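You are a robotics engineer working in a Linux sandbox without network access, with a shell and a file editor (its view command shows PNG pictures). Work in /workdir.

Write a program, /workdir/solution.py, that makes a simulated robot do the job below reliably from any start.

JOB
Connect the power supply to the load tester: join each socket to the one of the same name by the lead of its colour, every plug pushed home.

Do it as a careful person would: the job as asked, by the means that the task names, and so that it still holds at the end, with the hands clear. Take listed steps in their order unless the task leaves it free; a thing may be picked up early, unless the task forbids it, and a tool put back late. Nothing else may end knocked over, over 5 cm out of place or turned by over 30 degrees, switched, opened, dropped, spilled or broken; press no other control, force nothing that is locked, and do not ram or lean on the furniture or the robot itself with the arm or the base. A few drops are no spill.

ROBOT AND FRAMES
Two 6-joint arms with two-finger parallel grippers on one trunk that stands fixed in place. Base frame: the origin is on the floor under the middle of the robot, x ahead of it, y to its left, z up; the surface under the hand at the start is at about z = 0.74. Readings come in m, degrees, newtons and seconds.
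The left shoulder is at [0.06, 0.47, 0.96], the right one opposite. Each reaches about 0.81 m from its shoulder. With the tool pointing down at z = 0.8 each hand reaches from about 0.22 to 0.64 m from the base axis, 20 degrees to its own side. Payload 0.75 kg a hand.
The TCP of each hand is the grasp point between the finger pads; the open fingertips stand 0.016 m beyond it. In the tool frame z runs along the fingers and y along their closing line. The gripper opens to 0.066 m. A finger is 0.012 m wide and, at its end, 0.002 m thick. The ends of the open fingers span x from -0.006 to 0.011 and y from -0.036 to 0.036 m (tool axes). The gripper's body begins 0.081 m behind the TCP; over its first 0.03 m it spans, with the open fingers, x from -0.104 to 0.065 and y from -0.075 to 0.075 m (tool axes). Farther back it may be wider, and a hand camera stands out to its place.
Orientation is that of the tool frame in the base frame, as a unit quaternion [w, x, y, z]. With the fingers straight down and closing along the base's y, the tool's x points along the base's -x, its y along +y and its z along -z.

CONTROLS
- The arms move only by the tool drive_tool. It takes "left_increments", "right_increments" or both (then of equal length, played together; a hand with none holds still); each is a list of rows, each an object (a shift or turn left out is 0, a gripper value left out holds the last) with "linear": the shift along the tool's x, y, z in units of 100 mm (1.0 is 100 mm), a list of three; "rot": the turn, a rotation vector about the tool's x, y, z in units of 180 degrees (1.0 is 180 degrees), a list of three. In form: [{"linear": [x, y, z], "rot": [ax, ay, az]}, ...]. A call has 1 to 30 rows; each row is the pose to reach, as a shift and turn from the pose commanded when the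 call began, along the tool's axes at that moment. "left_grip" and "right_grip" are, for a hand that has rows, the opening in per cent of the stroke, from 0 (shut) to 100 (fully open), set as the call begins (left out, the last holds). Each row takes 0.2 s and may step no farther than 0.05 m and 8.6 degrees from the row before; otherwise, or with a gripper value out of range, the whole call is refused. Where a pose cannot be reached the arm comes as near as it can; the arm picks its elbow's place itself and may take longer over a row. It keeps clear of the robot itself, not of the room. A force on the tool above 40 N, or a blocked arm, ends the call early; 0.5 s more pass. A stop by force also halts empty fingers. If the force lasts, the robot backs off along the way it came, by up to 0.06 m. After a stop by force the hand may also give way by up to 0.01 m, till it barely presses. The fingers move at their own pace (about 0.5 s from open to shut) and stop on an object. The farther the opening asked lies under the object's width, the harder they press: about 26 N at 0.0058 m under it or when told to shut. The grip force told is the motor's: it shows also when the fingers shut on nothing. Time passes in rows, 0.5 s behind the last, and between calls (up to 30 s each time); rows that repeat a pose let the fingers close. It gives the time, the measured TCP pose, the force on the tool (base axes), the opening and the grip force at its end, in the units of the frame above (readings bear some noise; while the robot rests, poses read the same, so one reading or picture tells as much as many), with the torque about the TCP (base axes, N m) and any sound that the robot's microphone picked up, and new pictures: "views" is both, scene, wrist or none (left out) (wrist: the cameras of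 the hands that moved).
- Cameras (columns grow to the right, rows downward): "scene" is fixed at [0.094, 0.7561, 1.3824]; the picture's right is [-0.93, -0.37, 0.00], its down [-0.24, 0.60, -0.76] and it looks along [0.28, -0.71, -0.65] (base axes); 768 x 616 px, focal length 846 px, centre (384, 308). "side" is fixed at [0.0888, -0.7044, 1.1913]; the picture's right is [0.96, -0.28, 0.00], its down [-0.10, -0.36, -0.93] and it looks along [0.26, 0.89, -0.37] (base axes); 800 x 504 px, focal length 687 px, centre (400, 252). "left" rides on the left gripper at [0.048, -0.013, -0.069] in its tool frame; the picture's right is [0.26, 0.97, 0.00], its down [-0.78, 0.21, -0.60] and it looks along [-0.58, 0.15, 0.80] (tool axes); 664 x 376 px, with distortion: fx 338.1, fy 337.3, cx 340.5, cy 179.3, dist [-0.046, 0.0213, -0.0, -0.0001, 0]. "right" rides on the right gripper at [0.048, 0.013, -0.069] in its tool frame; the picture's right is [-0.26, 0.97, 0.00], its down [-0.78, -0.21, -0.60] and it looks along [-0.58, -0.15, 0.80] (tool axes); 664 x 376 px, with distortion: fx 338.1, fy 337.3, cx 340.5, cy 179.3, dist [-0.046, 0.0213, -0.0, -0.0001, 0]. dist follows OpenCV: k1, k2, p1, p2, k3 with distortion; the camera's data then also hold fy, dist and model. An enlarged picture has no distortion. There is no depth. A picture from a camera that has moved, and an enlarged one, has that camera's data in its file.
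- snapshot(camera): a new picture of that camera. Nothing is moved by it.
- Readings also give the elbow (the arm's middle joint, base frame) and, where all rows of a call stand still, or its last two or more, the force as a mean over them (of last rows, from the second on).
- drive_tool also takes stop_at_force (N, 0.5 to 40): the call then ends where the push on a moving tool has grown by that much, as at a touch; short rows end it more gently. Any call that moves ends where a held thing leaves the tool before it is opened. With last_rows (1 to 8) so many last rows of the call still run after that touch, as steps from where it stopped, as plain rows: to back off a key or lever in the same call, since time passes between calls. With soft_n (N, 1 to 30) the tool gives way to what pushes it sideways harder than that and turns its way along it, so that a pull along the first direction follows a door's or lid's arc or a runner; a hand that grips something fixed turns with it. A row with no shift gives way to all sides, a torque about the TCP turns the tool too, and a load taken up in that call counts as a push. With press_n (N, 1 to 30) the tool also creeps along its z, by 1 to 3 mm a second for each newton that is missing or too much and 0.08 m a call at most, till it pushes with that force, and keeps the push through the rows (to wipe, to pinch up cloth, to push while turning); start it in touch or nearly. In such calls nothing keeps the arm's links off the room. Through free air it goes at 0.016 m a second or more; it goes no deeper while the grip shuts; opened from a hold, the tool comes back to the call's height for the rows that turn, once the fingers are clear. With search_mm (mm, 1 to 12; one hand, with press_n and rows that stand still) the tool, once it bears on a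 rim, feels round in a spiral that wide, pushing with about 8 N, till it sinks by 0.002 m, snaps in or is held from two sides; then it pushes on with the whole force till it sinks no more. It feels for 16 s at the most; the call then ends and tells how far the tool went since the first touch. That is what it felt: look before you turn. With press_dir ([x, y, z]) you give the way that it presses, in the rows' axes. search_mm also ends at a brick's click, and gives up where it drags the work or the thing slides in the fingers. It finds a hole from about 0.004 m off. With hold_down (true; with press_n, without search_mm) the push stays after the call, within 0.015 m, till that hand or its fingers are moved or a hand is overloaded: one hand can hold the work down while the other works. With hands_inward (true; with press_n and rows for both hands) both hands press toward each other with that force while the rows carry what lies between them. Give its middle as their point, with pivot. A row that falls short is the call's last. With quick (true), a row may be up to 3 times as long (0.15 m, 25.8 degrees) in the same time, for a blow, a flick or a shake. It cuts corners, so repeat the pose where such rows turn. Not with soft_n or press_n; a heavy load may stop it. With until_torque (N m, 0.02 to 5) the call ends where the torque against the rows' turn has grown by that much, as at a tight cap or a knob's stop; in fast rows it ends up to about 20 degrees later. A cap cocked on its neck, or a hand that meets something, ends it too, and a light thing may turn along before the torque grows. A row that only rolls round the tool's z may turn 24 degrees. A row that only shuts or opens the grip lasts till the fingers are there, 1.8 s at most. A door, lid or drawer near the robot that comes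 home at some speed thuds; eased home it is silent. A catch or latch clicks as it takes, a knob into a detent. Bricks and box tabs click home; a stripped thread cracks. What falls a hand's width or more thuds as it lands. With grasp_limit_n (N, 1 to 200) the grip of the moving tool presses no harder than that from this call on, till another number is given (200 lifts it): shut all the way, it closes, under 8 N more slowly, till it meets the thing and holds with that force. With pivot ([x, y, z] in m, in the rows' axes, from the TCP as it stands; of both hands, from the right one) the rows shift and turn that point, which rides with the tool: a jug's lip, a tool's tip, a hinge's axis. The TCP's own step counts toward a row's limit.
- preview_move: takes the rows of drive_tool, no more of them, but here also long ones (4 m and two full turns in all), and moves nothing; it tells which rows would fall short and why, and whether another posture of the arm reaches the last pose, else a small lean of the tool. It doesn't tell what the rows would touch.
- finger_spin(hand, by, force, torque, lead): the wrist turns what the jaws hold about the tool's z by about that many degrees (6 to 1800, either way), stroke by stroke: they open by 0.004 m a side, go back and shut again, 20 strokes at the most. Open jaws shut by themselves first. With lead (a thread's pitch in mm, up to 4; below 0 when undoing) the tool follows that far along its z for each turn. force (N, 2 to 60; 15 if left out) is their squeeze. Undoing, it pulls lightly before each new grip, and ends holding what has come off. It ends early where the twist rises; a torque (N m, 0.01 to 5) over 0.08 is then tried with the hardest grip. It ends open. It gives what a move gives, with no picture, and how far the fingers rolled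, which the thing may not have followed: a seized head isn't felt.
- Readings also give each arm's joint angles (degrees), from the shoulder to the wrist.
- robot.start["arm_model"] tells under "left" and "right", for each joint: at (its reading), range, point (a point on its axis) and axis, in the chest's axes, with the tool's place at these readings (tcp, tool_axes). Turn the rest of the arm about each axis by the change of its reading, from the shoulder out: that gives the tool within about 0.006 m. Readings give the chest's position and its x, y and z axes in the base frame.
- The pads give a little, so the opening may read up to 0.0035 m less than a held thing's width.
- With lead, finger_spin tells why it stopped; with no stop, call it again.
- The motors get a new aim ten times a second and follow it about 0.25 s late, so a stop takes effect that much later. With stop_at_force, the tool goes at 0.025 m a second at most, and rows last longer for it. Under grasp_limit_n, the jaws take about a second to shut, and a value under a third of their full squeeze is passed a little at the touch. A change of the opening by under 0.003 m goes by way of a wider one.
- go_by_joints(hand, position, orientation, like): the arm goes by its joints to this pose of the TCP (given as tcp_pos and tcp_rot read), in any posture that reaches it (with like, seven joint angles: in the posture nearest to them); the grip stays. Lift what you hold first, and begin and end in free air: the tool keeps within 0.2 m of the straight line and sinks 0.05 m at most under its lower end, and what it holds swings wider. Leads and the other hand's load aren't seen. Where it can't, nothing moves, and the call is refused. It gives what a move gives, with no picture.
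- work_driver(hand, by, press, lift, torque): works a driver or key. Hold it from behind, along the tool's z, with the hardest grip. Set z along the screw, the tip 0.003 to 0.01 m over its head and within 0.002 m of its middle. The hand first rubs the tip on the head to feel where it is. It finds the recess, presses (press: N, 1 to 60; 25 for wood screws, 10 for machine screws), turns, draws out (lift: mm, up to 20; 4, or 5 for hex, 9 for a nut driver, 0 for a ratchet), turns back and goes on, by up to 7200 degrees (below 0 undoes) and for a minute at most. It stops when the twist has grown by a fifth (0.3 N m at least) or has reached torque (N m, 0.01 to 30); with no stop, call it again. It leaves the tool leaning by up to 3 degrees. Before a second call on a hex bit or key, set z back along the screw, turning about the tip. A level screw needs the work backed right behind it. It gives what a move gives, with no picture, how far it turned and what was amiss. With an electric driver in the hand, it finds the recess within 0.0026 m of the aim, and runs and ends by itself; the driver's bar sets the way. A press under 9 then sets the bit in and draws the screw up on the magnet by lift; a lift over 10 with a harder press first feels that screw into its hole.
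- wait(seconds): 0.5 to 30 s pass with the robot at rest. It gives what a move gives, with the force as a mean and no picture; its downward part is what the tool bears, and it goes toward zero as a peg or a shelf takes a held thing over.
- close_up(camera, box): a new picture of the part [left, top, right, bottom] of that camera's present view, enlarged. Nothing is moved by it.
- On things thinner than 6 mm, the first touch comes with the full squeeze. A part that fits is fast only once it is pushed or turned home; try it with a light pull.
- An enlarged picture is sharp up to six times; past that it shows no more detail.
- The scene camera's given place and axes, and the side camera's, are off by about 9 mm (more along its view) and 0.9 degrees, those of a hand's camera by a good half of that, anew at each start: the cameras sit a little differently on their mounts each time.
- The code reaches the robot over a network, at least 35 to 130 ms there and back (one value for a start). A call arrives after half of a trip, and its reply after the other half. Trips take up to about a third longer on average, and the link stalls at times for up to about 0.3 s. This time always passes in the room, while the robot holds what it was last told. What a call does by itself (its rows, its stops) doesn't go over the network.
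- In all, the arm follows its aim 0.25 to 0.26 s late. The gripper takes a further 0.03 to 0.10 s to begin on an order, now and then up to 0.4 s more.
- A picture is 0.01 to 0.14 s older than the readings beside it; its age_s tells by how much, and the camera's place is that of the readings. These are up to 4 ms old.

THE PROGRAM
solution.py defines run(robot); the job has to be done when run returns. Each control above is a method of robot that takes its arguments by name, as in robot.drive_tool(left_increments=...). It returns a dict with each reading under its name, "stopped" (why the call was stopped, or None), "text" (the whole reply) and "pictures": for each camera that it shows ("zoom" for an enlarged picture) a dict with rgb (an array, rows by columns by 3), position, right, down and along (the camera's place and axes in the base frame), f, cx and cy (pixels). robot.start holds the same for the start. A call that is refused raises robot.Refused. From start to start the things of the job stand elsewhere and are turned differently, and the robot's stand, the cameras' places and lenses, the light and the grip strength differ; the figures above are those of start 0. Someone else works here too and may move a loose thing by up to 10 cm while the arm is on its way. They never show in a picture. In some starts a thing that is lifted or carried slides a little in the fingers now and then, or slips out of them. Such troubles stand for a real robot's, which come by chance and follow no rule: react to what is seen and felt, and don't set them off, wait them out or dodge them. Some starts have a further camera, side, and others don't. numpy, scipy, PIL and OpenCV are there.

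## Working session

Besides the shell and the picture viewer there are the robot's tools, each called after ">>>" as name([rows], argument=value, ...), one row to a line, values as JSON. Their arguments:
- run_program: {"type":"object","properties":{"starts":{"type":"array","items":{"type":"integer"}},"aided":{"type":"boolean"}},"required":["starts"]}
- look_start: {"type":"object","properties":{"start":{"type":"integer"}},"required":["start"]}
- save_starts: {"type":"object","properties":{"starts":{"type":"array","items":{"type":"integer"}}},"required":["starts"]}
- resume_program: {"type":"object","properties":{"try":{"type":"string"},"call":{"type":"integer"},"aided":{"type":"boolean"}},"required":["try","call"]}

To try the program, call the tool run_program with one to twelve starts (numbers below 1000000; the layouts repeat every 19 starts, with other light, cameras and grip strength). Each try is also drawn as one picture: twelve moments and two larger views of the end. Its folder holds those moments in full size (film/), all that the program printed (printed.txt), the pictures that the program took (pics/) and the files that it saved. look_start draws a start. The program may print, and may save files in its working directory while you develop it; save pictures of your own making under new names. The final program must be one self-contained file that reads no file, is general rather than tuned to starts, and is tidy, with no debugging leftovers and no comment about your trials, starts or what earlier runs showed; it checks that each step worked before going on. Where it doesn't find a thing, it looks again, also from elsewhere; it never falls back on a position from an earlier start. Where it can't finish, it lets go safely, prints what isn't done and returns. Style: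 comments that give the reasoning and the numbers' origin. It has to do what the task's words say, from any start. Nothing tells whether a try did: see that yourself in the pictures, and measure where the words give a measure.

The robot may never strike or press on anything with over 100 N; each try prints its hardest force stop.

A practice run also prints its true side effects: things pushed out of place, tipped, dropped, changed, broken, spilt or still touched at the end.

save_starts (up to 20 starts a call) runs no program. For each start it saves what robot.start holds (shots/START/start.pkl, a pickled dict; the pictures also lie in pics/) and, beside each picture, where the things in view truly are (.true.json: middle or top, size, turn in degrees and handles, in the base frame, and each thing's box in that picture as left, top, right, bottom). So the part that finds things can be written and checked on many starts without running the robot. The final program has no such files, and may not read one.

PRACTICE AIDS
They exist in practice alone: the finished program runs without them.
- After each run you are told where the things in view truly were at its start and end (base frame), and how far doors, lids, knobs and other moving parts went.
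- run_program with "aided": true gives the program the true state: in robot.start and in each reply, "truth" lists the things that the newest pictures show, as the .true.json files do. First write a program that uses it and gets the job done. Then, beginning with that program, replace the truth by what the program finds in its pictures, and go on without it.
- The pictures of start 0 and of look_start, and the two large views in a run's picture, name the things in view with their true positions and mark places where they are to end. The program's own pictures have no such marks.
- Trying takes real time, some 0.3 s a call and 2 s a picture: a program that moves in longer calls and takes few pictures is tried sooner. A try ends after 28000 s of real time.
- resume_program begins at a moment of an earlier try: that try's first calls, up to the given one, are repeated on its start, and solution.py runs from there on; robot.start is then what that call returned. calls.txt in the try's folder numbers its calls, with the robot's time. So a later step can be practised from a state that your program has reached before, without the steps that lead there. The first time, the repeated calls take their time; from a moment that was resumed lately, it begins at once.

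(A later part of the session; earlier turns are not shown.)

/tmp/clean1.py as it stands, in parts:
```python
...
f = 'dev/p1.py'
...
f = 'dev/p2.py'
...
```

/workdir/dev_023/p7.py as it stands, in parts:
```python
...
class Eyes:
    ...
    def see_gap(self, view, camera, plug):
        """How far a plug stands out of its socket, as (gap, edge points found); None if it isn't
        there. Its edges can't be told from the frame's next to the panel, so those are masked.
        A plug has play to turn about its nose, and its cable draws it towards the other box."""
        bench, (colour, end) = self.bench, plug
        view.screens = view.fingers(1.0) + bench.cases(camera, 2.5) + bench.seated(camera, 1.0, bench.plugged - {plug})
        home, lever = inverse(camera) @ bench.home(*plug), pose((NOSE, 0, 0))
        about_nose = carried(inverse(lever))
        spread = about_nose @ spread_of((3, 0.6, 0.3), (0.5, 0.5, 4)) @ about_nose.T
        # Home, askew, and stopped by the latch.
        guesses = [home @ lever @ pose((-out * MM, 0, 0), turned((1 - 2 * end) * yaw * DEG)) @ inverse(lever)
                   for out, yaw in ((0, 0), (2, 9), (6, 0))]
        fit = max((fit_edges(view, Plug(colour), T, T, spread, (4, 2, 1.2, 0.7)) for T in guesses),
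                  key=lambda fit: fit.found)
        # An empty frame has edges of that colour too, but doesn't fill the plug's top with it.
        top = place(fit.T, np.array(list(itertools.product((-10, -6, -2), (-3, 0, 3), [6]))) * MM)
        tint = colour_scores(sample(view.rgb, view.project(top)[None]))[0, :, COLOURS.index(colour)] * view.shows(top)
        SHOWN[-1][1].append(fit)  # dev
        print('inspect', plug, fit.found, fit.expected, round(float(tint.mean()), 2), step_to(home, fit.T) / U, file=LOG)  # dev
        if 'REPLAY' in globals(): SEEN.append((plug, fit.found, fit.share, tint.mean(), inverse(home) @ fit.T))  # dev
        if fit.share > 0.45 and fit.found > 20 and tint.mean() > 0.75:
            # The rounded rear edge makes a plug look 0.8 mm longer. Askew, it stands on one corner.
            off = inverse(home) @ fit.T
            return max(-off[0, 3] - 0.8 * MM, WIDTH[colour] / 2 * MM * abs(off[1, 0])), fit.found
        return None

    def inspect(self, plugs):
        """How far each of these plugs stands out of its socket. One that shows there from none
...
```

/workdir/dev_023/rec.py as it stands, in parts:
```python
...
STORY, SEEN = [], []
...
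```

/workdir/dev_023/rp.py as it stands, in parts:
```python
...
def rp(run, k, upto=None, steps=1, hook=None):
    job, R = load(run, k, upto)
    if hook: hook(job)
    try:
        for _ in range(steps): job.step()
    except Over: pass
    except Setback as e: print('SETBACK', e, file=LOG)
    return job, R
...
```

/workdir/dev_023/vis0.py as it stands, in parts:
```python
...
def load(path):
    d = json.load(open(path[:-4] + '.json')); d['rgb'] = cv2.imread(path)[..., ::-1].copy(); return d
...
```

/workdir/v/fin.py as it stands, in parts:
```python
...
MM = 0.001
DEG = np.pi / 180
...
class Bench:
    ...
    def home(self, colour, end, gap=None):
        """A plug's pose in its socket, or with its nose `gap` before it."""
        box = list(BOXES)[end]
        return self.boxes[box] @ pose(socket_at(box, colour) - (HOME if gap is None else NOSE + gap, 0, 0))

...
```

View /workdir/v/m.jpg

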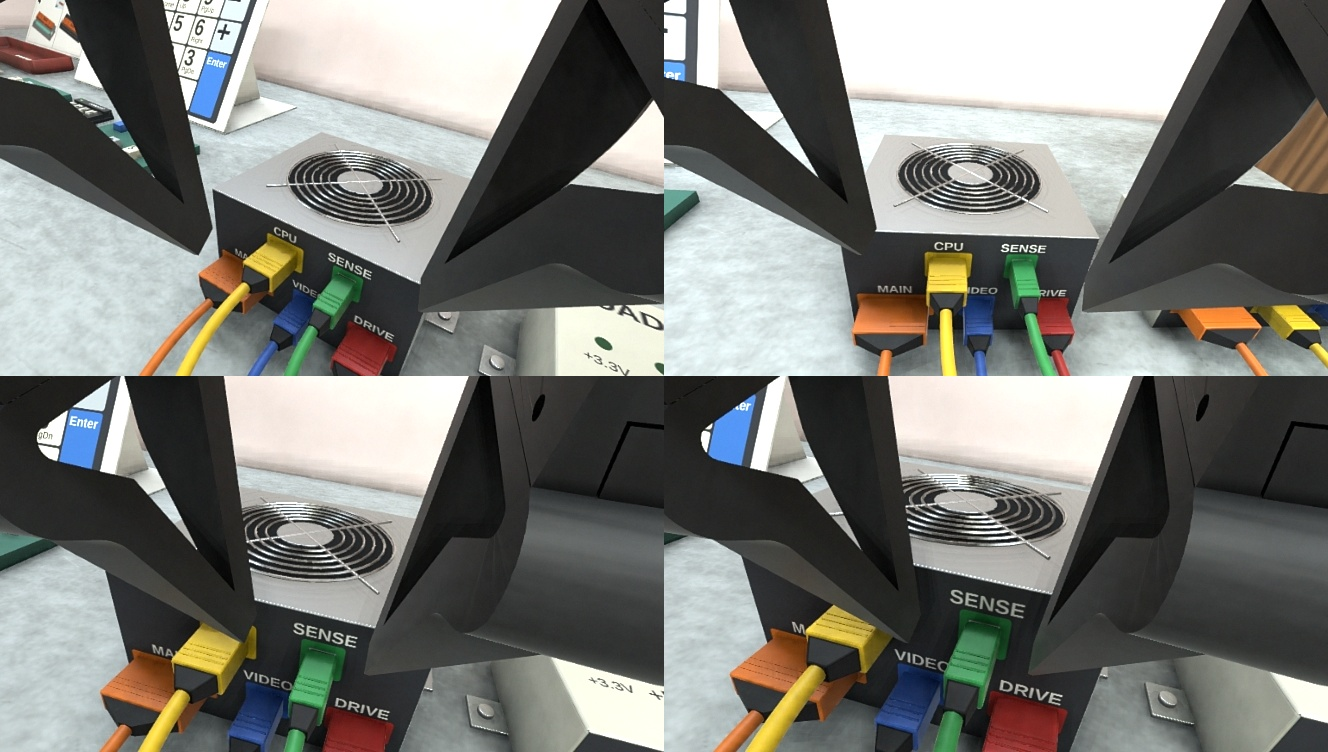

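```bash
cd /workdir; cat dev/replay.py | head -50; python3 - <<'E'
import pickle
for run in ('026_start1005','026_start1041','026_start1013','026_start1010'):
    C=pickle.load(open(f'runs/{run}/calls.pkl','rb'))
    print(run, type(C), len(C))
    last={}
    for k,c in enumerate(C):
        r=c[-1] if isinstance(c,(list,tuple)) else c
        if isinstance(r,dict) and r.get('truth'):
            t=r['truth']
            if k>len(C)-12: 
                pass
            for it in (t if isinstance(t,list) else t.get('things',[])):
                last[it.get('name')]=it
    for n,it in last.items():
        if n and 'plug' in n: print('  ',n,{k:v for k,v in it.items() if k not in('name','box')})
E
```

```text
"""replay(run dir[, source]) runs a program against a try's recorded replies and returns its globals."""
import pickle, os, sys, json, cv2, numpy as np
class Over(BaseException): pass
class Replay:
    class Refused(Exception): pass
    def __init__(self, d, upto=None):
        self.d, self.calls, self.k, self.upto = d, pickle.load(open(d + '/calls.pkl', 'rb')), 0, upto
        import glob
        self.files = {}
        for cam in ('left', 'right', 'scene', 'side', 'zoom'):
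            fs = sorted(glob.glob(f'{d}/pics/*_{cam}.png'), key=lambda f: int(os.path.basename(f).split('_')[0]))
            ks = [k for k, c in enumerate(self.calls) if isinstance(c[2], dict) and cam in c[2]['pictures']]
            self.files.update({(k, cam): f for k, f in zip(ks[::-1], fs[::-1])})
        self.start = self.full(0)
    def full(self, k):
        r = dict(self.calls[k][2]); r['pictures'] = {n: dict(p) for n, p in r['pictures'].items()}
        for n, p in r['pictures'].items():
            im = cv2.imread(self.files[k, n]) if (k, n) in self.files else None
            p['rgb'] = im[..., ::-1].copy() if im is not None else np.zeros((376, 664, 3), np.uint8)
        return r
    def __getattr__(self, name):
        def call(**kw):
            self.k += 1
            if self.k >= len(self.calls) or (self.upto and self.k > self.upto): raise Over
            if self.calls[self.k][0] != name: print('DIVERGED at', self.k, name, self.calls[self.k][0]); raise Over
            if isinstance(self.calls[self.k][2], str): raise self.Refused(self.calls[self.k][2])
            return self.full(self.k)
        return call
def replay(d, src=None, upto=None, hook=None):
    G = {'__name__': 'sol', 'REPLAY': True}
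    exec(compile(open(src or d + '/solution.py').read(), 'sol', 'exec'), G)
    if hook: hook(G)
    R = Replay(d, upto)
    try: G['run'](R)
    except Over: pass
    return G
026_start1005 <class 'list'> 343
   orange block plug {'centre': [0.457, -0.077, 0.769], 'size': [0.042, 0.013, 0.044], 'yaw': -90.0, 'tilt': 87, 'foot_top_z': [0.761, 0.776]}
   blue block plug {'centre': [0.457, -0.181, 0.768], 'size': [0.017, 0.013, 0.044], 'yaw': -90.0, 'tilt': 89, 'foot_top_z': [0.761, 0.775]}
   red block plug {'centre': [0.457, -0.277, 0.768], 'size': [0.026, 0.013, 0.044], 'yaw': -90.0, 'tilt': 90, 'foot_top_z': [0.761, 0.775]}
   yellow block plug {'centre': [0.457, -0.133, 0.768], 'size': [0.021, 0.013, 0.044], 'yaw': -90.0, 'tilt': 90, 'foot_top_z': [0.761, 0.775]}
   green block plug {'centre': [0.457, -0.227, 0.768], 'size': [0.013, 0.013, 0.044], 'yaw': -90.0, 'tilt': 90, 'foot_top_z': [0.761, 0.775]}
026_start1041 <class 'list'> 379
   orange block plug {'centre': [0.457, 0.123, 0.768], 'size': [0.042, 0.013, 0.044], 'yaw': -90.0, 'tilt': 89, 'foot_top_z': [0.761, 0.775]}
   blue block plug {'centre': [0.457, 0.019, 0.768], 'size': [0.017, 0.013, 0.044], 'yaw': -90.0, 'tilt': 90, 'foot_top_z': [0.761, 0.775]}
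   red block plug {'centre': [0.457, -0.077, 0.768], 'size': [0.026, 0.013, 0.044], 'yaw': -91.0, 'tilt': 90, 'foot_top_z': [0.761, 0.775]}
   yellow block plug {'centre': [0.457, 0.067, 0.769], 'size': [0.021, 0.013, 0.044], 'yaw': -90.0, 'tilt': 87, 'foot_top_z': [0.761, 0.776]}
   green block plug {'centre': [0.457, -0.027, 0.768], 'size': [0.013, 0.013, 0.044], 'yaw': -90.0, 'tilt': 90, 'foot_top_z': [0.761, 0.775]}
026_start1013 <class 'list'> 282
   orange block plug {'centre': [0.457, -0.077, 0.769], 'size': [0.042, 0.013, 0.044], 'yaw': -90.0, 'tilt': 88, 'foot_top_z': [0.761, 0.776]}
   blue block plug {'centre': [0.457, -0.181, 0.768], 'size': [0.017, 0.013, 0.044], 'yaw': -90.0, 'tilt': 90, 'foot_top_z': [0.761, 0.775]}
   red block plug {'centre': [0.457, -0.277, 0.768], 'size': [0.026, 0.013, 0.044], 'yaw': -90.0, 'tilt': 90, 'foot_top_z': [0.761, 0.775]}
   yellow block plug {'centre': [0.457, -0.133, 0.768], 'size': [0.021, 0.013, 0.044], 'yaw': -90.0, 'tilt': 89, 'foot_top_z': [0.761, 0.775]}
   green block plug {'centre': [0.457, -0.227, 0.768], 'size': [0.013, 0.013, 0.044], 'yaw': -91.0, 'tilt': 90, 'foot_top_z': [0.761, 0.775]}
026_start1010 <class 'list'> 321
   orange block plug {'centre': [0.456, 0.023, 0.769], 'size': [0.042, 0.013, 0.044], 'yaw': -90.0, 'tilt': 86, 'foot_top_z': [0.761, 0.777]}
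   blue block plug {'centre': [0.457, -0.081, 0.768], 'size': [0.017, 0.013, 0.044], 'yaw': -90.0, 'tilt': 90, 'foot_top_z': [0.761, 0.775]}
   red block plug {'centre': [0.457, -0.176, 0.768], 'size': [0.026, 0.013, 0.044], 'yaw': -91.0, 'tilt': 91, 'foot_top_z': [0.761, 0.775]}
   yellow block plug {'centre': [0.457, -0.033, 0.768], 'size': [0.021, 0.013, 0.044], 'yaw': -90.0, 'tilt': 89, 'foot_top_z': [0.761, 0.775]}
   green block plug {'centre': [0.457, -0.126, 0.768], 'size': [0.013, 0.013, 0.044], 'yaw': -91.0, 'tilt': 89, 'foot_top_z': [0.761, 0.775]}
```

```bash
cd /workdir; python3 - <<'E'
import pickle
for run in ('026_start1005','026_start1041','026_start1013','026_start1010'):
    C=pickle.load(open(f'runs/{run}/calls.pkl','rb'))
    print(run)
    seen={}
    for k,c in enumerate(C):
        r=c[-1]
        if isinstance(r,dict) and r.get('truth'):
            t=r['truth']
            for it in (t if isinstance(t,list) else t.get('things',[])):
                if 'green' in it.get('name','') and 'plug' in it['name'] and it['centre'][2]>0.785 and it['centre'][0]>0.45:
                    seen[k]=(it['centre'],it['yaw'],it['tilt'],it['size'])
    for k in list(seen)[-3:]: print(k,seen[k])
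E
python3 - <<'E'
import cv2, numpy as np
d='/workdir/runs/026_start1005/pics/'
a=cv2.imread(d+'369_left.png')[::-1,::-1][200:376,180:420]
b=cv2.imread(d+'366_left.png')[::-1,::-1][200:376,220:460]
M=np.hstack([cv2.resize(np.clip(i*1.5,0,255).astype(np.uint8),None,fx=3,fy=3,interpolation=cv2.INTER_CUBIC) for i in (a,b)])
cv2.imwrite('/workdir/v/m.jpg',M)
E
```

```text
026_start1005
340 ([0.457, 0.065, 0.801], -89.0, 94, [0.013, 0.013, 0.044])
341 ([0.457, 0.065, 0.801], -89.0, 94, [0.013, 0.013, 0.044])
342 ([0.457, 0.065, 0.801], -89.0, 94, [0.013, 0.013, 0.044])
026_start1041
376 ([0.457, 0.265, 0.801], -89.0, 93, [0.013, 0.013, 0.044])
377 ([0.457, 0.265, 0.801], -89.0, 93, [0.013, 0.013, 0.044])
378 ([0.457, 0.265, 0.801], -89.0, 93, [0.013, 0.013, 0.044])
026_start1013
279 ([0.457, 0.065, 0.801], -89.0, 92, [0.013, 0.013, 0.044])
280 ([0.457, 0.065, 0.801], -89.0, 92, [0.013, 0.013, 0.044])
281 ([0.457, 0.065, 0.801], -89.0, 92, [0.013, 0.013, 0.044])
026_start1010
318 ([0.457, 0.165, 0.802], -90.0, 90, [0.013, 0.013, 0.044])
319 ([0.457, 0.165, 0.802], -90.0, 90, [0.013, 0.013, 0.044])
320 ([0.457, 0.165, 0.802], -90.0, 90, [0.013, 0.013, 0.044])
```

View /workdir/v/m.jpg

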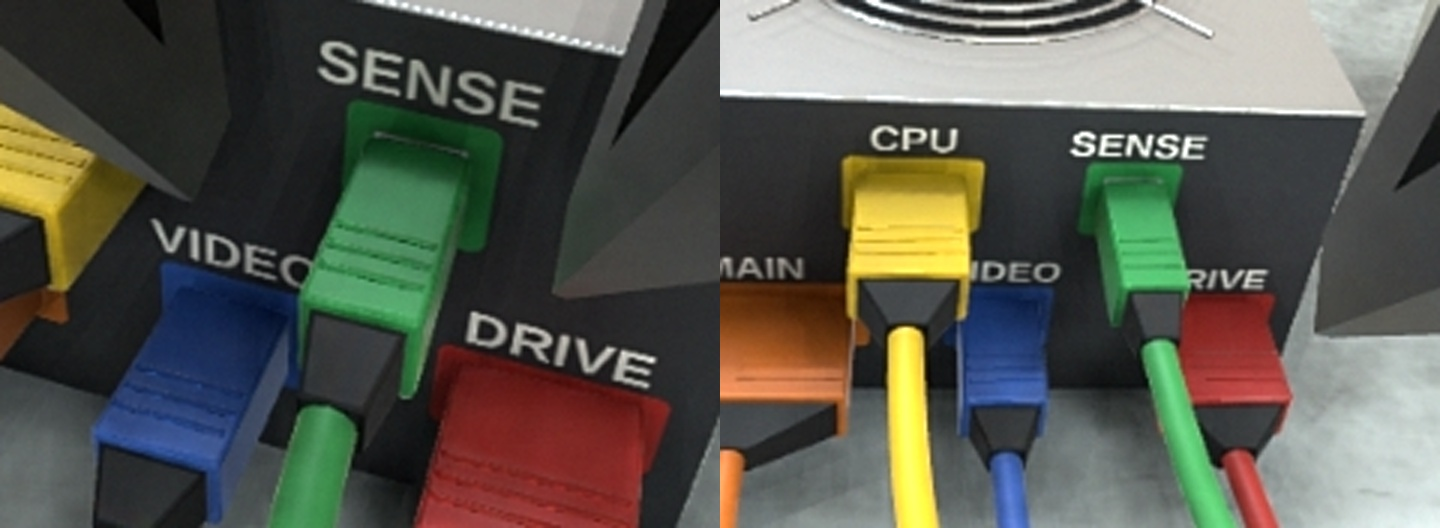

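```bash
cd /workdir; grep -A12 "^RESEAT" runs/026_start1005/log.txt | cut -c1-160 | head -40; grep -n "^def find_plugs" -A75 solution.py; cat dev/t39.py; ls dev/t*.py; grep -l RESEAT runs/*/log.txt
```

```text
RESEAT ('green', 0) 2.4 0.0016326530612244896
#329 t=792.7 drive
#330 t=None snaps ['left'] taken: 
  plug left green [451.1  67.1 801.7] 0.49 66 99 99
refit left 0 [0. 0. 0. 0. 0. 0.]
#331 t=794.5 drive ['left']
  plug left green [451.   67.3 802.6] 0.45 68 98 98
refit left 0 [0. 0. 0. 0. 0. 0.]
SETBACK the green lead is not where it was
#332 t=795.7 drive
#333 t=799.0 drive ['right', 'left']
inspect ('blue', 0) 46 50 1.0 [-0.7  0.   0.  -0.  -0.   0.8]
inspect ('green', 0) 59 87 1.0 [-3.1 -0.6  0.2 -0.3  0.2  2.4]
--
RESEAT ('green', 0) 2.4 0.0016326530612244896
#335 t=811.8 drive
#336 t=None snaps ['left'] taken: 
  plug left green [451.1  67.  801.8] 0.51 69 99 99
refit left 0 [0. 0. 0. 0. 0. 0.]
#337 t=813.5 drive ['left']
  plug left green [450.7  67.1 803. ] 0.46 67 99 99
refit left 0 [0. 0. 0. 0. 0. 0.]
SETBACK the green lead is not where it was
#338 t=814.8 drive
#339 t=818.1 drive ['right', 'left']
inspect ('blue', 0) 47 50 1.0 [-0.7 -0.   0.  -0.1 -0.   0.5]
inspect ('green', 0) 63 86 1.0 [-3.  -0.6  0.2 -0.4  0.1  2.1]
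602:def find_plugs(view, camera, colour, table, wanted, expected=None):
603-    """The plugs of that colour that lie on the table at places which `wanted` accepts.
604-    Gives their Fits, each with a `likeness`. Seen at a flat angle, a patch tells little of
605-    a plug's heading, so the pose where one is `expected` is tried as well."""
606-    plug, fits, back = Plug(colour), [], inverse(camera)
607-    choices = [[pose(point - MM * UP, turned(yaw)) for yaw in np.arange(0, 360, 15) * DEG]
608-               for point in plug_patches(view, camera, colour, table + 7.5 * MM) if wanted(point)]
609-    for guesses in choices + ([] if expected is None else [[expected]]):
610-        guesses = back @ guesses
611-        if not view.shows(guesses[0, :3, 3]):
612-            continue
613-        patch = Patch(view, guesses[0, :3, 3], plug.colour)
614-        guess = max(guesses, key=lambda T: patch.likeness(plug, T))
615-        # Flat on the table, or propped up by a cable: the latter has to show in the picture.
616-        flat, propped = (np.diag([8 * MM, 8 * MM, lift * MM, tilt * DEG, tilt * DEG, 25 * DEG]) ** 2
617-                         for lift, tilt in ((1.0, 1.5), (4.0, 12.0)))
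618-        fit = fit_edges(view, plug, guess, guess, flat, (5, 3, 1.5, 0.7))
619-        other = fit_edges(view, plug, fit.T, guess, propped, (3, 2, 1.2, 0.7))
620-        if other.share > fit.share + 0.15:
621-            fit = other
622-        fit.likeness = patch.likeness(plug, fit.T)
623-        fits.append(fit)
624-    return fits
625-
626-
627-# ---------------------------------------------------------------- the arms
628-
629-STROKE = 66 * MM
630-TIP = np.array([3.3, 0, 16]) * MM  # the middle between the fingertips, in the tool frame
631-# Each joint's torque over the angle by which it trails its command, in N m per radian. The
632-# waist is so soft that a push commanded straight ahead would mostly go sideways.
633-STIFFNESS = np.array([75, 450, 400, 55, 115, 10])
634-# The edge of the robot's own deck, as near as its check against itself lets a hand come.
635-DECK_X, DECK_Z = 0.177, 0.838
636-OVER = 0.105  # a height that clears the supply, the tallest thing here, by 2 cm
637-
638-
639-def read_pose(reply, hand):
640-    w, *xyz = reply[hand + '_tcp_rot']
641-    return pose(reply[hand + '_tcp_pos'], Rotation.from_quat([*xyz, w]).as_matrix())
642-
643-
644-class Arm:
645-    """Where one hand truly is, and what to command to bring it somewhere.
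646-
647-    The joints read some degrees off and the camera sits some millimetres off; `errors` and
648-    `mount` hold what the pictures have told of that. A joint also rests short of its command:
649-    by `sag`, and by `slack` against the way it last went. Both are learnt from each move."""
650-
651-    def __init__(self, hand, start):
652-        self.hand = hand
653-        self.chain = Chain(start['arm_model'][hand], np.array(start['chest position']))
654-        self.errors = np.zeros(12)  # six joint offsets, and a step at the flange
655-        self.cast = colour_cast(start['pictures'][hand]['rgb'])
656-        self.told = inverse(read_pose(start, hand)) @ View(start['pictures'][hand], self.cast).read
657-        self.mount, self.pictures = self.told, 1
658-        # First guesses: the task's centimetre of droop, most of it in the shoulder, which carries the most.
659-        self.sag = np.array([0, 1.0, 0.4, 0, 0, 0]) * DEG
660-        self.slack = np.array([0.2, 0.75, 0.45, 0.2, 0.2, 0.15]) * DEG
661-        self.doubt = np.tile(np.diag([0.3 * DEG, 0.15 * DEG]) ** 2, (6, 1, 1))
662-        self.way = np.zeros(6)
663-        self.berth = 0.0  # by how much more than usual its commands keep off the deck
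664-        self.hold = None  # the Hold that it has on a lead
665-        self.note(start)
666-        self.lose_command()
667-
668-    def note(self, reply):
669-        self.read = read_pose(reply, self.hand)
670-        q = self.chain.joints(self.read)
671-        self.q = np.array(reply[self.hand + '_joint angles'])[self.chain.real] * DEG if q is None else q
672-        self.opening = reply[self.hand + '_width']
673-        self.force = np.array(reply.get(self.hand + '_mean force', reply[self.hand + '_force']))  # dev
674-
675-    def lose_command(self):
676-        """The robot has changed the command by itself: take it to be where the arm rests."""
677-        self.command, self.known = self.chain.forward(self.q - self.sag), False
import sys; A=sys.argv[1:]; sys.argv=['x']; exec(open('/workdir/dev/rp.py').read())
import os
def cached(f):
    c=pickle.load(open(f,'rb')); ch=Chart.__new__(Chart); ch.rgb,ch.scores,ch.corner=np.float32(c['rgb']),np.float32(c['scores']),c['corner']
    return ch,[Lead(*l) for l in c['leads']],c
if __name__=='__main__':
  ims=[]; fs=sorted(glob.glob('cache/*.pkl')); print(len(fs))
  for f in fs:
    ch,leads,c=cached(f); t=ch.twists(leads)
    if t:
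        n=os.path.basename(f)[:-4]; print(n,[(a.colour[0],e,b.colour[0],int(k)) for a,e,b,k in t])
        ims.append(cv2.putText(cv2.resize(np.uint8(ch.rgb)[::-1,::-1,::-1][30:210,70:390],None,fx=1.4,fy=1.4),n,(5,20),0,0.6,(0,255,255),2))
  if ims: mont(ims[:18],'v/m.jpg',3)
dev/t1.py
dev/t10.py
dev/t11.py
dev/t12.py
dev/t13.py
dev/t14.py
dev/t15.py
dev/t16.py
dev/t17.py
dev/t18.py
dev/t2.py
dev/t20.py
dev/t21.py
dev/t22.py
dev/t23.py
dev/t24.py
dev/t25.py
dev/t26.py
dev/t27.py
dev/t28.py
dev/t29.py
dev/t3.py
dev/t30.py
dev/t31.py
dev/t32.py
dev/t33.py
dev/t34.py
dev/t35.py
dev/t36.py
dev/t37.py
dev/t38.py
dev/t39.py
dev/t4.py
dev/t40.py
dev/t41.py
dev/t5.py
dev/t6.py
dev/t7.py
dev/t8.py
dev/t9.py
dev/tr.py
runs/018_start4/log.txt
runs/020_start17/log.txt
runs/026_start1005/log.txt
```

```bash
cd /workdir; for r in 018_start4 020_start17; do echo == $r; grep -B1 -A40 "^RESEAT" runs/$r/log.txt | grep -v "^inspect\|^#" | cut -c1-170 | head -36; done; grep -l SEEN dev/t*.py; cat dev/t29.py; grep -n "class Patch" -A42 solution.py
```

```text
== 018_start4
GAPS {'b0': 1.0, 'b1': 2.1, 'g0': 0.1, 'g1': 0.1, 'o0': 0.2, 'o1': 1.0, 'r0': 2.5, 'r1': 2.2, 'y0': 0.1, 'y1': 0.1}
RESEAT ('red', 0) 2.5 2.5016326530612245
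RESEAT ('blue', 1) 2.1 0.0016326530612244896
  plug right blue [507.1 -78.7 767.6] 0.52 84 110 110
refit right 0 [0. 0. 0. 0. 0. 0.]
  plug right blue [506.6 -78.8 767.8] 0.6 80 108 108
refit right 1 [-3.1  2.7  0.7 -0.1 -1.4 -6.5]
down right [-0.3 -0.   0.5 -0.  -0.2  0. ] [505.2 -78.7 765.5] [-2.  -2.5  0.7]
shut right 16.0 [-0.7  0.   0.4 -0.1  0.2  0.1]
push [7 0 0] [5.7 0.1 1.2] [-10.2  -2.2   5.3] False
push [9. 0. 0.] [6.  0.2 1.1] [-18.6  -5.8   7.5] False
push [11.  0.  0.] [6.1 0.3 0.6] [-18.2  -5.2  10.6] False
push [13.  0.  0.] [6.2 0.4 0.6] [-23.8  -7.5   9.1] False
push [15.  0.  0.] [6.2 0.5 0.4] [-22.1  -6.4  12. ] False
push [17.  0.  0.] [6.2 0.5 0.3] [-27.2  -8.    9.2] False
push [19.  0.  0.] [6.3 0.6 0.3] [-29.7  -7.6  11.5] False
push [21.  0.  0.] [6.3 0.5 0.3] [-30.3  -8.8   8.3] False
SETBACK stopped in row 6 (right hand): the arm was blocked; the commanded pose is now the measured one
--
GAPS {'b0': 0.9, 'b1': 0.8, 'g0': 0.1, 'g1': 0.2, 'o0': 0.1, 'o1': 0.2, 'r0': 2.5, 'r1': 2.2, 'y0': 0.2, 'y1': 0.1}
RESEAT ('red', 0) 2.5 2.5016326530612245
RESEAT ('red', 1) 2.2 0.0016326530612244896
  plug right red [ 505.6 -175.1  768.2] 0.52 81 125 125
refit right 0 [0. 0. 0. 0. 0. 0.]
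  plug right red [ 505.4 -174.9  768.3] 0.62 82 125 125
refit right 1 [-4.2  3.7  1.1 -0.1 -0.8 -6.5]
down right [ 0.1 -0.4  0.3 -0.   0.  -0.1] [ 503.5 -175.1  766. ] [-2.7 -1.7  1.4]
shut right 24.8 [-0.6 -0.4 -0.   0.1 -0.   0. ]
push [7 0 0] [3.7 1.4 1.1] [-9.9 -1.8  5.6] False
push [9. 0. 0.] [4.9 1.6 1.2] [-15.6  -5.6   5.9] False
push [11.  0.  0.] [5.  1.5 1.1] [-21.7  -5.7   7.6] False
push [13.  0.  0.] [5.1 1.7 1.1] [-22.9  -5.8   9.3] False
push [15.  0.  0.] [5.2 1.5 1. ] [-25.6  -6.9   9. ] False
push [17.  0.  0.] [5.1 1.5 0.9] [-27.1  -6.8   9.4] False
push [19.  0.  0.] [5.2 1.5 0.8] [-29.4  -6.3   9.8] False
push [21.  0.  0.] [5.2 1.5 0.7] [-29.8  -6.5  10.6] False
== 020_start17
GAPS {'b0': 0.1, 'b1': 0.3, 'g0': 0.3, 'g1': 0.2, 'o0': 0.1, 'o1': 0.3, 'r0': 0.2, 'r1': 3.7, 'y0': 0.1, 'y1': 0.1}
RESEAT ('red', 1) 3.7 0.0016326530612244896
  plug right red [ 450.9 -273.7  767.7] 0.61 99 125 125
refit right 1 [ -3.2   5.    0.9  -0.   -0.5 -11.7]
  plug right red [ 451.6 -273.3  766.4] 0.63 96 125 125
refit right 1 [ 0.6  0.5 -1.3 -0.5 -0.6 -0.9]
down right [-0.   0.5 -0.5  0.2 -0.  -0.2] [ 449.6 -272.5  764.8] [-2.1 -1.7  1.6]
shut right 25.1 [ 0.  -0.2 -0.4  0.2  0.   0. ]
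push [7 0 0] [ 3.5  0.5 -0.7] [-8.9 -1.8  5.1] False
push [9. 0. 0.] [ 5.9  0.8 -0.6] [-13.7  -1.6   4.8] False
push [11.  0.  0.] [ 6.3  0.5 -0.9] [-15.2  -1.9   7.8] False
push [13.  0.  0.] [ 6.5  0.4 -0.9] [-20.2  -3.8   9.9] False
push [15.  0.  0.] [ 6.7  0.5 -1.3] [-26.3  -4.6   9.1] False
push [17.  0.  0.] [ 7.   0.3 -1.4] [-25.3  -4.3   7.2] False
push [19.  0.  0.] [ 7.3  0.4 -1.7] [-22.8  -2.6   9.8] False
push [21.  0.  0.] [ 7.7  0.3 -1.5] [-25.4  -1.5   7.4] False
push [23.  0.  0.] [ 8.7  0.2 -1.4] [-27.5  -1.6   7.9] False
push [0 0 0] [ 7.8  0.8 -1.1] [0.  1.3 2.6] False
dev/t26.py
"""t29.py run:cp ... : survey and plan from a checkpoint"""
import sys; A=sys.argv[1:]; sys.argv=['x']; exec(open('/workdir/dev/rp.py').read())
for a in A:
    run,k=a.split(':'); job,R=load(run,int(k)); LOG.truncate(0); LOG.seek(0)
    def stop(holds): raise Over
    job.hands.take=stop; t=time.time()
    try: job.step()
    except Over: pass
    print(a,round(time.time()-t),'pluggers',''.join(job.planner.plugger(c,1).hand[0] for c in COLOURS),'pile',''.join(l.colour[0] for l in job.pile))
    print(*[l.replace('array','') for l in LOG.getvalue().split('\n') if l[:4] in('PLAN','TAKE')],sep='\n')
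569:class Patch:
570-    """The pixels about a place in a picture, to compare a plug's looks with."""
571-
572-    def __init__(self, view, middle, colour):
573-        across = unit(np.cross(middle, (0, 1, 0)))
574-        # Wide enough for a plug with its stub of cable, however it is turned.
575-        grid = np.stack(np.meshgrid(*[np.arange(-33, 34, 1.75) * MM] * 2), -1).reshape(-1, 2)
576-        points = middle + grid @ [across, np.cross(unit(middle), across)]
577-        self.points = points[view.shows(points)]
578-        rgb = sample(view.rgb, view.project(np.r_[self.points, [middle]])[None])
579-        self.tint = colour_scores(rgb)[0, :-1, colour]
580-        self.light = rgb[0, :-1].max(-1)
581-
582-    def likeness(self, plug, T):
583-        """0 to 1: body and cable coloured, nothing of that colour round them, the boot
584-        darker than the nose."""
585-        back = inverse(T)
586-        points = place(back, self.points)
587-        entries = np.array([part.entry(back[:3, 3], points) for part in plug.parts])
588-        label = np.where(entries.min(0) < np.inf, entries.argmin(0), 4)
589-        body, stub, boot, nose = (label == k for k in range(4))
590-
591-        def mean(values, part, unseen):
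592-            return (values[part].sum() + unseen) / (part.sum() + 1)
593-
594-        stray = self.tint[~(body | stub)].sum() / (body.sum() + 20)
595-        usual = mean(self.light, body, 100)
596-        contrast = (mean(self.light, nose, 0.7 * usual) - mean(self.light, boot, 0.7 * usual)) / usual
597-        # The weights add up to 1 for a perfect plug. Only the contrast tells its front from its back.
598-        return (0.5 * (mean(self.tint, body, 0) - stray) + 0.2 * mean(self.tint, stub, 0.5)
599-                + 0.6 * np.clip(contrast, -0.5, 0.5))
600-
601-
602-def find_plugs(view, camera, colour, table, wanted, expected=None):
603-    """The plugs of that colour that lie on the table at places which `wanted` accepts.
604-    Gives their Fits, each with a `likeness`. Seen at a flat angle, a patch tells little of
605-    a plug's heading, so the pose where one is `expected` is tried as well."""
606-    plug, fits, back = Plug(colour), [], inverse(camera)
607-    choices = [[pose(point - MM * UP, turned(yaw)) for yaw in np.arange(0, 360, 15) * DEG]
608-               for point in plug_patches(view, camera, colour, table + 7.5 * MM) if wanted(point)]
609-    for guesses in choices + ([] if expected is None else [[expected]]):
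610-        guesses = back @ guesses
611-        if not view.shows(guesses[0, :3, 3]):
```

```bash
cd /workdir; cat dev/t26.py; ls runs; ls runs/026_start1005/cp_*; grep -n "^def fit_edges" -A62 solution.py; grep -n "^HOME\|^NOSE\|^TAIL\|^WIDTH\|^NOSE_HEIGHT" solution.py
```

```text
import sys; A=sys.argv[1:]; sys.argv=['x']; exec(open('/workdir/dev/rp.py').read())
res=[]
for run in A:
    k=max(int(f[-7:-4]) for f in glob.glob(f'runs/{run}/cp_*.pkl')); SEEN.clear()
    job,R=load(run,k)
    try: job.eyes.inspect(set(job.bench.plugged))
    except Over: pass
    T={}
    for c in R.calls[k:]:
        for t in c[2].get('truth') or []:
            if 'plug' in t['name']:
                col=t['name'].split()[0]; e=min((0,1),key=lambda e:abs(job.bench.home(col,e)[1,3]-t['centre'][1])); T[col,e]=t
    for p in sorted(T):
        S=[s for s in SEEN if s[0]==p and s[2]>0.45 and s[1]>20 and s[3]>0.75]
        w=[s[1] for s in S]
        if S:
            v=np.average([(-s[4][0,3]/MM,s[4][1,3]/MM,heading(s[4])/DEG) for s in S],0,w); res.append((7-T[p]['centre'][0]*1000%50,T[p]['yaw']+90,*v))
        print(f"{p[0][0]}{p[1]} {7-T[p]['centre'][0]*1000%50:.0f}/{T[p]['yaw']+90:.0f}:",*(f'{-s[4][0,3]/MM:.1f}/{heading(s[4])/DEG:.0f}' for s in S),end=' | ')
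    print()
res=np.array(res); res=res[np.abs(res[:,1])<20]; print('gap err',(res[:,2]-res[:,0]).mean(),(res[:,2]-res[:,0]).std(),'yaw err',(res[:,4]-res[:,1]).std())
002_start0
003_start10
003_start5
004_start5
005_start10
005_start8
006_start3
007_start5
008_start5
009_start5
010_start0
010_start1
010_start10
010_start11
010_start12
010_start2
010_start3
010_start4
010_start6
010_start7
010_start8
010_start9
011_start0
011_start1
011_start6
011_start9
012_start5
013_start1
013_start12
013_start4
013_start7
013_start8
013_start9
014_start1
014_start10
014_start12
014_start2
014_start6
014_start9
015_start1
015_start10
015_start9
016_start0
016_start1
016_start10
016_start3
016_start4
016_start7
017_start4
018_start0
018_start1
018_start2
018_start4
018_start5
018_start6
019_start0
019_start11
019_start13
019_start2
019_start4
019_start8
020_start14
020_start15
020_start16
020_start17
020_start18
020_start22
021_start20
021_start24
021_start26
021_start28
021_start29
021_start31
022_start38
022_start41
022_start42
022_start43
022_start45
022_start51
026_start1005
026_start1010
026_start1011
026_start1013
026_start1020
026_start1026
026_start1031
026_start1039
026_start1040
026_start1041
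026_start41
026_start51
runs/026_start1005/cp_000.pkl
runs/026_start1005/cp_034.pkl
runs/026_start1005/cp_052.pkl
runs/026_start1005/cp_070.pkl
runs/026_start1005/cp_091.pkl
runs/026_start1005/cp_112.pkl
runs/026_start1005/cp_152.pkl
runs/026_start1005/cp_191.pkl
runs/026_start1005/cp_231.pkl
runs/026_start1005/cp_247.pkl
runs/026_start1005/cp_285.pkl
runs/026_start1005/cp_325.pkl
runs/026_start1005/cp_331.pkl
runs/026_start1005/cp_337.pkl
451:def fit_edges(view, thing, T, prior, spread, reaches=(4, 2, 1, 0.5)):
452-    """Move the pose T till the thing's edges lie on the picture's. `prior` is the pose
453-    believed beforehand and `spread` the covariance of a step from it. The search narrows
454-    through `reaches`, in mm."""
455-    stiffness = np.linalg.inv(spread)
456-    for reach in reaches:
457-        edges = thing.edges(inverse(T)[:3, 3])
458-        edges = edges.only(view.shows(place(T, edges.points)))
459-        points = edges.points
460-        if len(points) < 6:
461-            return Fit(T, np.zeros((6, 6)), np.zeros(6), 0, len(points))
462-        scale = view.f[0] * MM / place(T, points.mean(0))[2]
463-        pixels = int(np.clip(round(reach * scale), 2, 150))
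464-        uv, along, out = (view.project(place(T, points + 1e-4 * way)) for way in (0, edges.along, edges.out))
465-        normal = unit(along - uv)[:, ::-1] * (1, -1)
466-        normal *= np.where((normal * (out - uv)).sum(1) < 0, -1, 1)[:, None]
467-        offset, worth = find_edges(view, uv, normal, edges.colour, pixels, thing.depth * scale)
468-        target = uv + offset[:, None] * normal
469-        # The points of one edge share its error, so together they count as two or three.
470-        crowd = np.maximum(np.bincount(edges.segment)[edges.segment] / 2.5, 1)
471-        noise = np.hypot(0.2, 0.04 * scale)  # pixels of grain, and mm by which the shapes are off
472-
473-        def misses(pose_):
474-            return ((view.project(place(pose_, points)) - target) * normal).sum(1)
475-
476-        # Points on a wrong edge lose their weight as the band narrows.
477-        for narrowing in (0.7, 0.45, 0.3, 0.2):
478-            miss = misses(T)
479-            J = np.stack([(misses(stepped(T, d)) - miss) / 1e-5 for d in np.eye(6) * 1e-5], 1)
480-            band = max(pixels * narrowing, 2 * noise)
481-            weight = worth / (1 + (miss / band) ** 2) ** 2 / crowd / max(noise, band / 3) ** 2
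482-            information = J.T @ (weight[:, None] * J)
483-            pull = J.T @ (weight * miss)
484-            step = -np.linalg.solve(information + stiffness, pull + stiffness @ step_to(prior, T))
485-            T = stepped(T, step)
486-    hit = (worth > 0.3) & (np.abs(misses(T)) < max(0.9, 0.25 * scale))
487-    fit = Fit(T, information, pull + information @ step, int(hit.sum()), len(points))
488-    fit.edges, fit.hit, fit.target, fit.normal, fit.worth, fit.miss = edges, hit, target, normal, worth, misses(T) / scale  # dev
489-    return fit
490-
491-
492-def spread_of(shift, angle):
493-    """The covariance of a step that scatters by so many mm and degrees."""
494-    return np.diag(np.r_[np.ones(3) * shift * MM, np.ones(3) * angle * DEG] ** 2)
495-
496-
497-def frame_blobs(view):
498-    """Hollow patches of colour, as (colour, ray to the middle, angular width)."""
499-    blobs, scores = [], colour_scores(view.rgb)
500-    for k, colour in enumerate(COLOURS):
501-        mask = np.uint8(scores[..., k] > 0.4)
502-        for contour in cv2.findContours(mask, cv2.RETR_EXTERNAL, cv2.CHAIN_APPROX_SIMPLE)[0]:
503-            hull = cv2.convexHull(contour)
504-            moments = cv2.moments(hull)
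505-            if moments['m00'] < 40:
506-                continue
507-            middle = np.array([moments['m10'], moments['m01']]) / moments['m00']
508-            core = middle + 0.25 * (hull[:, 0] - middle)
509-            if sample(np.float32(mask), core[None]).mean() < 0.35:
510-                blobs.append((colour, view.rays(middle), max(cv2.minAreaRect(hull)[1]) / view.f[0]))
511-    return blobs
512-
513-
183:WIDTH = {'orange': 42.4, 'blue': 17.2, 'red': 25.6, 'yellow': 21.4, 'green': 13.0}
184:NOSE_HEIGHT = {c: 6.0 if c == 'red' else 9.6 for c in COLOURS}
190:TAIL = 21 * MM               # from a plug's middle to the end of its boot
191:NOSE = 22.6 * MM             # from a plug's middle to the end of its nose
192:HOME = 12.9 * MM             # from a plug's middle to the panel, when it is home
```

```bash
cd /workdir; export OMP_NUM_THREADS=1 OPENBLAS_NUM_THREADS=1; cat > dev/t42.py <<'E'
"""t42.py pitch runs...: final inspection with another pitch spread"""
import sys; A=sys.argv[1:]; sys.argv=['x']; exec(open('/workdir/dev/rp.py').read())
pitch=A[0]
src=open('/workdir/dev/p7.py').read().replace('(0.5, 0.5, 4))',f'(0.5, {pitch}, 4))')
exec(compile(src,'p7','exec'))
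for run in A[1:]:
    k=max(int(f[-7:-4]) for f in glob.glob(f'runs/{run}/cp_*.pkl')); SEEN.clear()
    job,R=load(run,k); job.eyes.__class__=Eyes
    gaps={}
    try: gaps=job.eyes.inspect(set(job.bench.plugged))
    except Over: pass
    T={}
    for c in R.calls[k:]:
        if not isinstance(c[2],dict): continue
        for t in c[2].get('truth') or []:
            if 'plug' in t['name']:
                col=t['name'].split()[0]; e=min((0,1),key=lambda e:abs(job.bench.home(col,e)[1,3]-t['centre'][1])); T[col,e]=t
    print(run[4:],end=' ')
    for p in sorted(gaps):
        S=[s for s in SEEN if s[0]==p and s[2]>0.45 and s[1]>20 and s[3]>0.75]
        pit=np.average([np.arcsin(s[4][2,0])/DEG for s in S],0,[s[1] for s in S])
        print(f"{p[0][0]}{p[1]} {gaps[p]/MM:.1f}/{pit:.0f}({T[p]['tilt']-90 if p in T else '?'})",end=' ')
    print(flush=True)
E
R=$(cd runs; ls -d 026_*)
(python3 dev/t42.py 0.5 $R > v/a.txt 2>&1 & python3 dev/t42.py 3 $R > v/b.txt 2>&1; wait); cat v/a.txt; echo; cat v/b.txt
```

```text
start1005 b0 0.0/0(0) b1 0.1/-0(-1) g0 2.3/-0(4) g1 0.1/-0(0) o0 0.1/-0(-2) o1 0.0/0(-3) r0 0.2/0(0) r1 0.5/-0(0) y0 0.1/-0(0) y1 0.1/-0(0) 
start1010 b0 0.1/0(-1) b1 0.4/-0(0) g0 0.3/-0(0) g1 0.1/-0(-1) o0 0.1/0(0) o1 0.2/-1(-4) r0 0.5/-0(0) r1 1.2/-0(1) y0 0.2/-0(0) y1 0.2/-0(-1) 
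start1011 b0 0.1/0(0) b1 0.1/-0(0) g0 0.3/-0(0) g1 0.3/-0(0) o0 0.3/0(-1) o1 0.1/-1(-1) r0 0.3/-0(0) r1 0.8/-0(0) y0 0.2/-0(0) y1 0.1/-0(-2) 
start1013 b0 0.0/0(0) b1 0.1/-0(0) g0 1.3/-0(2) g1 0.3/-0(0) o0 0.3/-0(-2) o1 0.1/-1(-2) r0 0.4/-0(0) r1 0.8/-0(0) y0 0.1/-0(0) y1 0.1/-0(-1) 
start1020 b0 0.1/-0(-2) b1 0.2/-0(0) g0 0.2/-0(0) g1 0.1/0(0) o0 0.3/-0(-3) o1 0.2/-0(-2) r0 0.6/0(0) r1 1.0/0(2) y0 0.1/0(-1) y1 0.1/-0(-1) 
start1026 b0 0.1/-0(-1) b1 0.2/-0(0) g0 0.2/-0(0) g1 0.2/-0(0) o0 0.2/-0(-2) o1 0.2/0(-2) r0 0.2/-0(0) r1 0.6/-0(0) y0 0.2/-0(0) y1 0.6/-0(0) 
start1031 b0 0.1/-0(-1) b1 0.1/-0(0) g0 0.2/-0(1) g1 0.4/0(1) o0 0.1/-0(-1) o1 0.2/-1(0) r0 0.1/0(0) r1 0.9/-0(0) y0 0.1/-0(0) y1 0.2/0(-1) 
start1039 b0 0.1/-0(-1) b1 0.1/-0(0) g0 0.1/-0(0) g1 0.1/-0(0) o0 0.2/-0(-1) o1 0.2/-1(-1) r0 0.3/-0(0) r1 0.5/-0(0) y0 0.2/-0(0) y1 0.1/-0(0) 
start1040 b0 0.1/-0(0) b1 0.4/-0(0) g0 0.2/-0(0) g1 0.0/-0(-1) o0 0.3/-0(0) o1 0.4/-0(0) r0 0.2/0(0) r1 1.0/-0(0) y0 0.2/-0(0) y1 0.2/-0(-1) 
start1041 b0 0.1/-0(0) b1 0.2/-0(0) g0 1.5/-0(3) g1 0.2/-0(0) o0 0.1/-0(-2) o1 0.3/-0(-1) r0 0.3/-0(0) r1 0.7/-0(0) y0 0.2/-0(0) y1 0.2/0(-3) 
start41 b0 0.0/-0(-1) b1 0.1/-0(0) g0 0.5/-0(1) g1 0.1/-0(0) o0 0.2/-0(-1) o1 0.2/-1(-1) r0 0.5/-0(0) r1 0.4/-0(0) y0 0.2/-0(0) y1 0.0/-0(-1) 
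start51 b0 0.1/-0(-1) b1 0.1/-0(-1) g0 0.2/-0(0) g1 0.1/-0(0) o0 0.3/-0(-3) o1 0.0/-0(-1) r0 0.5/-0(0) r1 0.7/-0(0) y0 0.3/-0(0) y1 0.0/-0(0) 

start1005 b0 0.5/-1(0) b1 2.0/-4(-1) g0 4.1/-3(4) g1 1.2/-2(0) o0 0.2/-1(-2) o1 0.0/1(-3) r0 0.9/-1(0) r1 0.9/-1(0) y0 2.5/-4(0) y1 1.1/-2(0) 
start1010 b0 0.5/-1(-1) b1 1.6/-2(0) g0 3.1/-4(0) g1 0.8/-2(-1) o0 0.2/1(0) o1 0.6/-3(-4) r0 2.5/-4(0) r1 1.3/-1(1) y0 2.2/-3(0) y1 2.4/-4(-1) 
start1011 b0 0.2/1(0) b1 2.0/-3(0) g0 3.2/-5(0) g1 2.2/-3(0) o0 0.4/0(-1) o1 0.9/-3(-1) r0 2.4/-4(0) r1 1.7/-2(0) y0 3.3/-5(0) y1 2.6/-5(-2) 
start1013 b0 0.1/1(0) b1 0.3/-1(0) g0 3.8/-4(2) g1 1.7/-3(0) o0 0.5/-1(-2) o1 0.9/-3(-2) r0 2.2/-4(0) r1 1.2/-1(0) y0 1.3/-2(0) y1 2.5/-5(-1) 
start1020 b0 1.0/-2(-2) b1 1.4/-3(0) g0 2.7/-4(0) g1 0.8/-1(0) o0 0.4/-1(-3) o1 0.3/-1(-2) r0 2.7/-4(0) r1 1.0/0(2) y0 2.8/-4(-1) y1 0.6/-1(-1) 
start1026 b0 0.4/-1(-1) b1 0.8/-1(0) g0 3.0/-4(0) g1 1.3/-2(0) o0 0.5/-0(-2) o1 0.4/2(-2) r0 4.2/-7(0) r1 0.5/0(0) y0 2.6/-4(0) y1 2.3/-4(0) 
start1031 b0 1.1/-3(-1) b1 1.2/-3(0) g0 3.9/-6(1) g1 1.2/-1(1) o0 0.2/-1(-1) o1 0.6/-2(0) r0 3.0/-5(0) r1 1.6/-1(0) y0 1.8/-3(0) y1 1.9/-5(-1) 
start1039 b0 0.2/-1(-1) b1 1.7/-3(0) g0 2.2/-4(0) g1 0.7/-2(0) o0 0.1/-1(-1) o1 0.9/-3(-1) r0 2.8/-5(0) r1 2.0/-3(0) y0 1.6/-3(0) y1 1.7/-3(0) 
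start1040 b0 0.1/-0(0) b1 2.9/-4(0) g0 2.0/-3(0) g1 1.5/-3(-1) o0 0.3/1(0) o1 0.8/-1(0) r0 1.1/-2(0) r1 1.5/-1(0) y0 1.6/-2(0) y1 2.8/-5(-1) 
start1041 b0 0.3/-1(0) b1 3.2/-5(0) g0 3.1/-3(3) g1 2.0/-3(0) o0 0.5/-2(-2) o1 1.9/-4(-1) r0 2.6/-5(0) r1 1.2/-1(0) y0 2.2/-3(0) y1 2.7/-6(-3) 
start41 b0 1.1/-2(-1) b1 0.6/-1(0) g0 2.2/-3(1) g1 1.2/-3(0) o0 0.5/-0(-1) o1 0.5/-1(-1) r0 2.7/-5(0) r1 0.9/-1(0) y0 1.5/-2(0) y1 2.4/-5(-1) 
start51 b0 1.2/-3(-1) b1 1.8/-4(-1) g0 2.9/-4(0) g1 0.6/-1(0) o0 0.4/-2(-3) o1 0.6/-2(-1) r0 2.2/-3(0) r1 1.4/-2(0) y0 1.9/-3(0) y1 1.1/-2(0) 
```

```bash
cd /workdir; cat dev/build.sh dev/final.sh dev/ed.py; grep -n "def restore" -B25 -A25 dev/rec.py; sed -n 320,332p runs/026_start1005/calls.txt | cut -c1-160
```

```text
#!/bin/bash
# build.sh [experiment]: the parts, an experiment's run() if given, and the recorder
cd /workdir; cat dev/p[0-9]*.py ${1:+dev/$1.py} dev/rec.py > solution.py; python3 -m py_compile solution.py && wc -l solution.py
#!/bin/bash
# final.sh: the parts without their development lines
cd /workdir; cat dev/p[0-9]*.py | grep -v '# dev$' > ${1:-solution.py}; python3 -m py_compile ${1:-solution.py} && wc -l ${1:-solution.py}
def sub(f, a, b, n=1):
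    s = open(f).read(); assert s.count(a) >= 1, (f, a); assert n != 1 or s.count(a) == 1, (f, a, s.count(a))
    open(f, 'w').write(s.replace(a, b))
def span(f, first, last, new):
    """replace from `first` up to (not including) `last` (None: the end)"""
    s = open(f).read(); assert s.count(first) == 1, (f, first, s.count(first)); i = s.index(first)
    j = len(s) if last is None else s.index(last, i + len(first))
    open(f, 'w').write(s[:i] + new + s[j:])
32-            t = time.time() - t
33-            self.waited += t
34-            self.calls.append((name, pickle.loads(pickle.dumps(kw)), self.slim(reply)))
35-            extra = [f'{k}: {v}'[:200] for k, v in reply.items() if isinstance(v, str) and k != 'text' and not k.startswith('stopped in')]
36-            print(f"#{len(self.calls) - 1} t={reply.get('time_s')} {name[:5]}", *([list(reply['pictures'])] if reply.get('pictures') else []), *extra, file=LOG)
37-            return reply
38-        return call
39-
40-
41-class _Saver(pickle.Pickler):
42-    def persistent_id(self, obj):
43-        if isinstance(obj, type) and globals().get(obj.__name__) is obj and obj.__module__ == __name__:
44-            return obj.__name__
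45-        if isinstance(obj, Recorder):
46-            return '*robot'
47-
48-
49-def checkpoint(job, tag=''):
50-    if 'REPLAY' not in globals():
51-        job.eyes.chart = None
52-        with open(f'cp_{len(job.rig.robot.calls) - 1:03d}{tag}.pkl', 'wb') as f:
53-            _Saver(f).dump(job)
54-        open('log.txt', 'w').write(LOG.getvalue())
55-
56-
57:def restore(path, robot):
58-    class Loader(pickle.Unpickler):
59-        def persistent_load(self, name):
60-            return robot if name == '*robot' else globals()[name]
61-    return Loader(open(path, 'rb')).load()
62-
63-
64-def note_survey(job, pile):
65-    job.pile = pile
66-    for lead in pile:
67-        print('LEAD', lead.colour, lead.found, *(np.r_[T[:3, 3] / MM, Rotation.from_matrix(T[:3, :3]).as_euler('ZYX', True)] for T in lead.plugs), file=LOG)
68-
69-
70-def note_plan(job, spot):
71-    n, ch = len(job.rig.robot.calls) - 1, job.eyes.chart
72-    word = job.lead.colour[0] + '+' * (len(job.lead.ends) == 1) + '>' * bool(spot)
73-    STORY.append(f'{word}@{n}')
74-    cost, plan = job.planner.last
75-    print('PLAN', word, round(float(cost), 2), ' '.join(s[0][0] + ('>' if s[1] else '') for s in plan), spot and spot.plugs[0][:2, 3] / MM, file=LOG)
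76-    if 'REPLAY' in globals():
77-        return
78-    im = cv2.resize(np.uint8(ch.rgb)[::-1, ::-1, ::-1], None, fx=1.3, fy=1.3); h, w = im.shape[:2]
79-    px = lambda p: np.int32(np.c_[w - ((p[:, 1] - ch.corner[1]) / ch.CELL + 0.5) * 1.3, h - ((p[:, 0] - ch.corner[0]) / ch.CELL + 0.5) * 1.3] * 8)
80-    for l in job.pile:
81-        cv2.polylines(im, [px(l.cable)], False, (255, 255, 255), 1, cv2.LINE_AA, 3)
82-        for T, f in zip(l.plugs, l.found):
320 771.1 s drive_tool
321 772.9 s drive_tool
322 774.0 s drive_tool
323 775.6 s drive_tool
324 777.0 s drive_tool
325 778.4 s drive_tool
326 779.4 s drive_tool
327 781.6 s drive_tool
328 786.4 s drive_tool
329 792.7 s drive_tool
330 792.8 s snapshot
331 794.5 s drive_tool
332 795.7 s drive_tool
```

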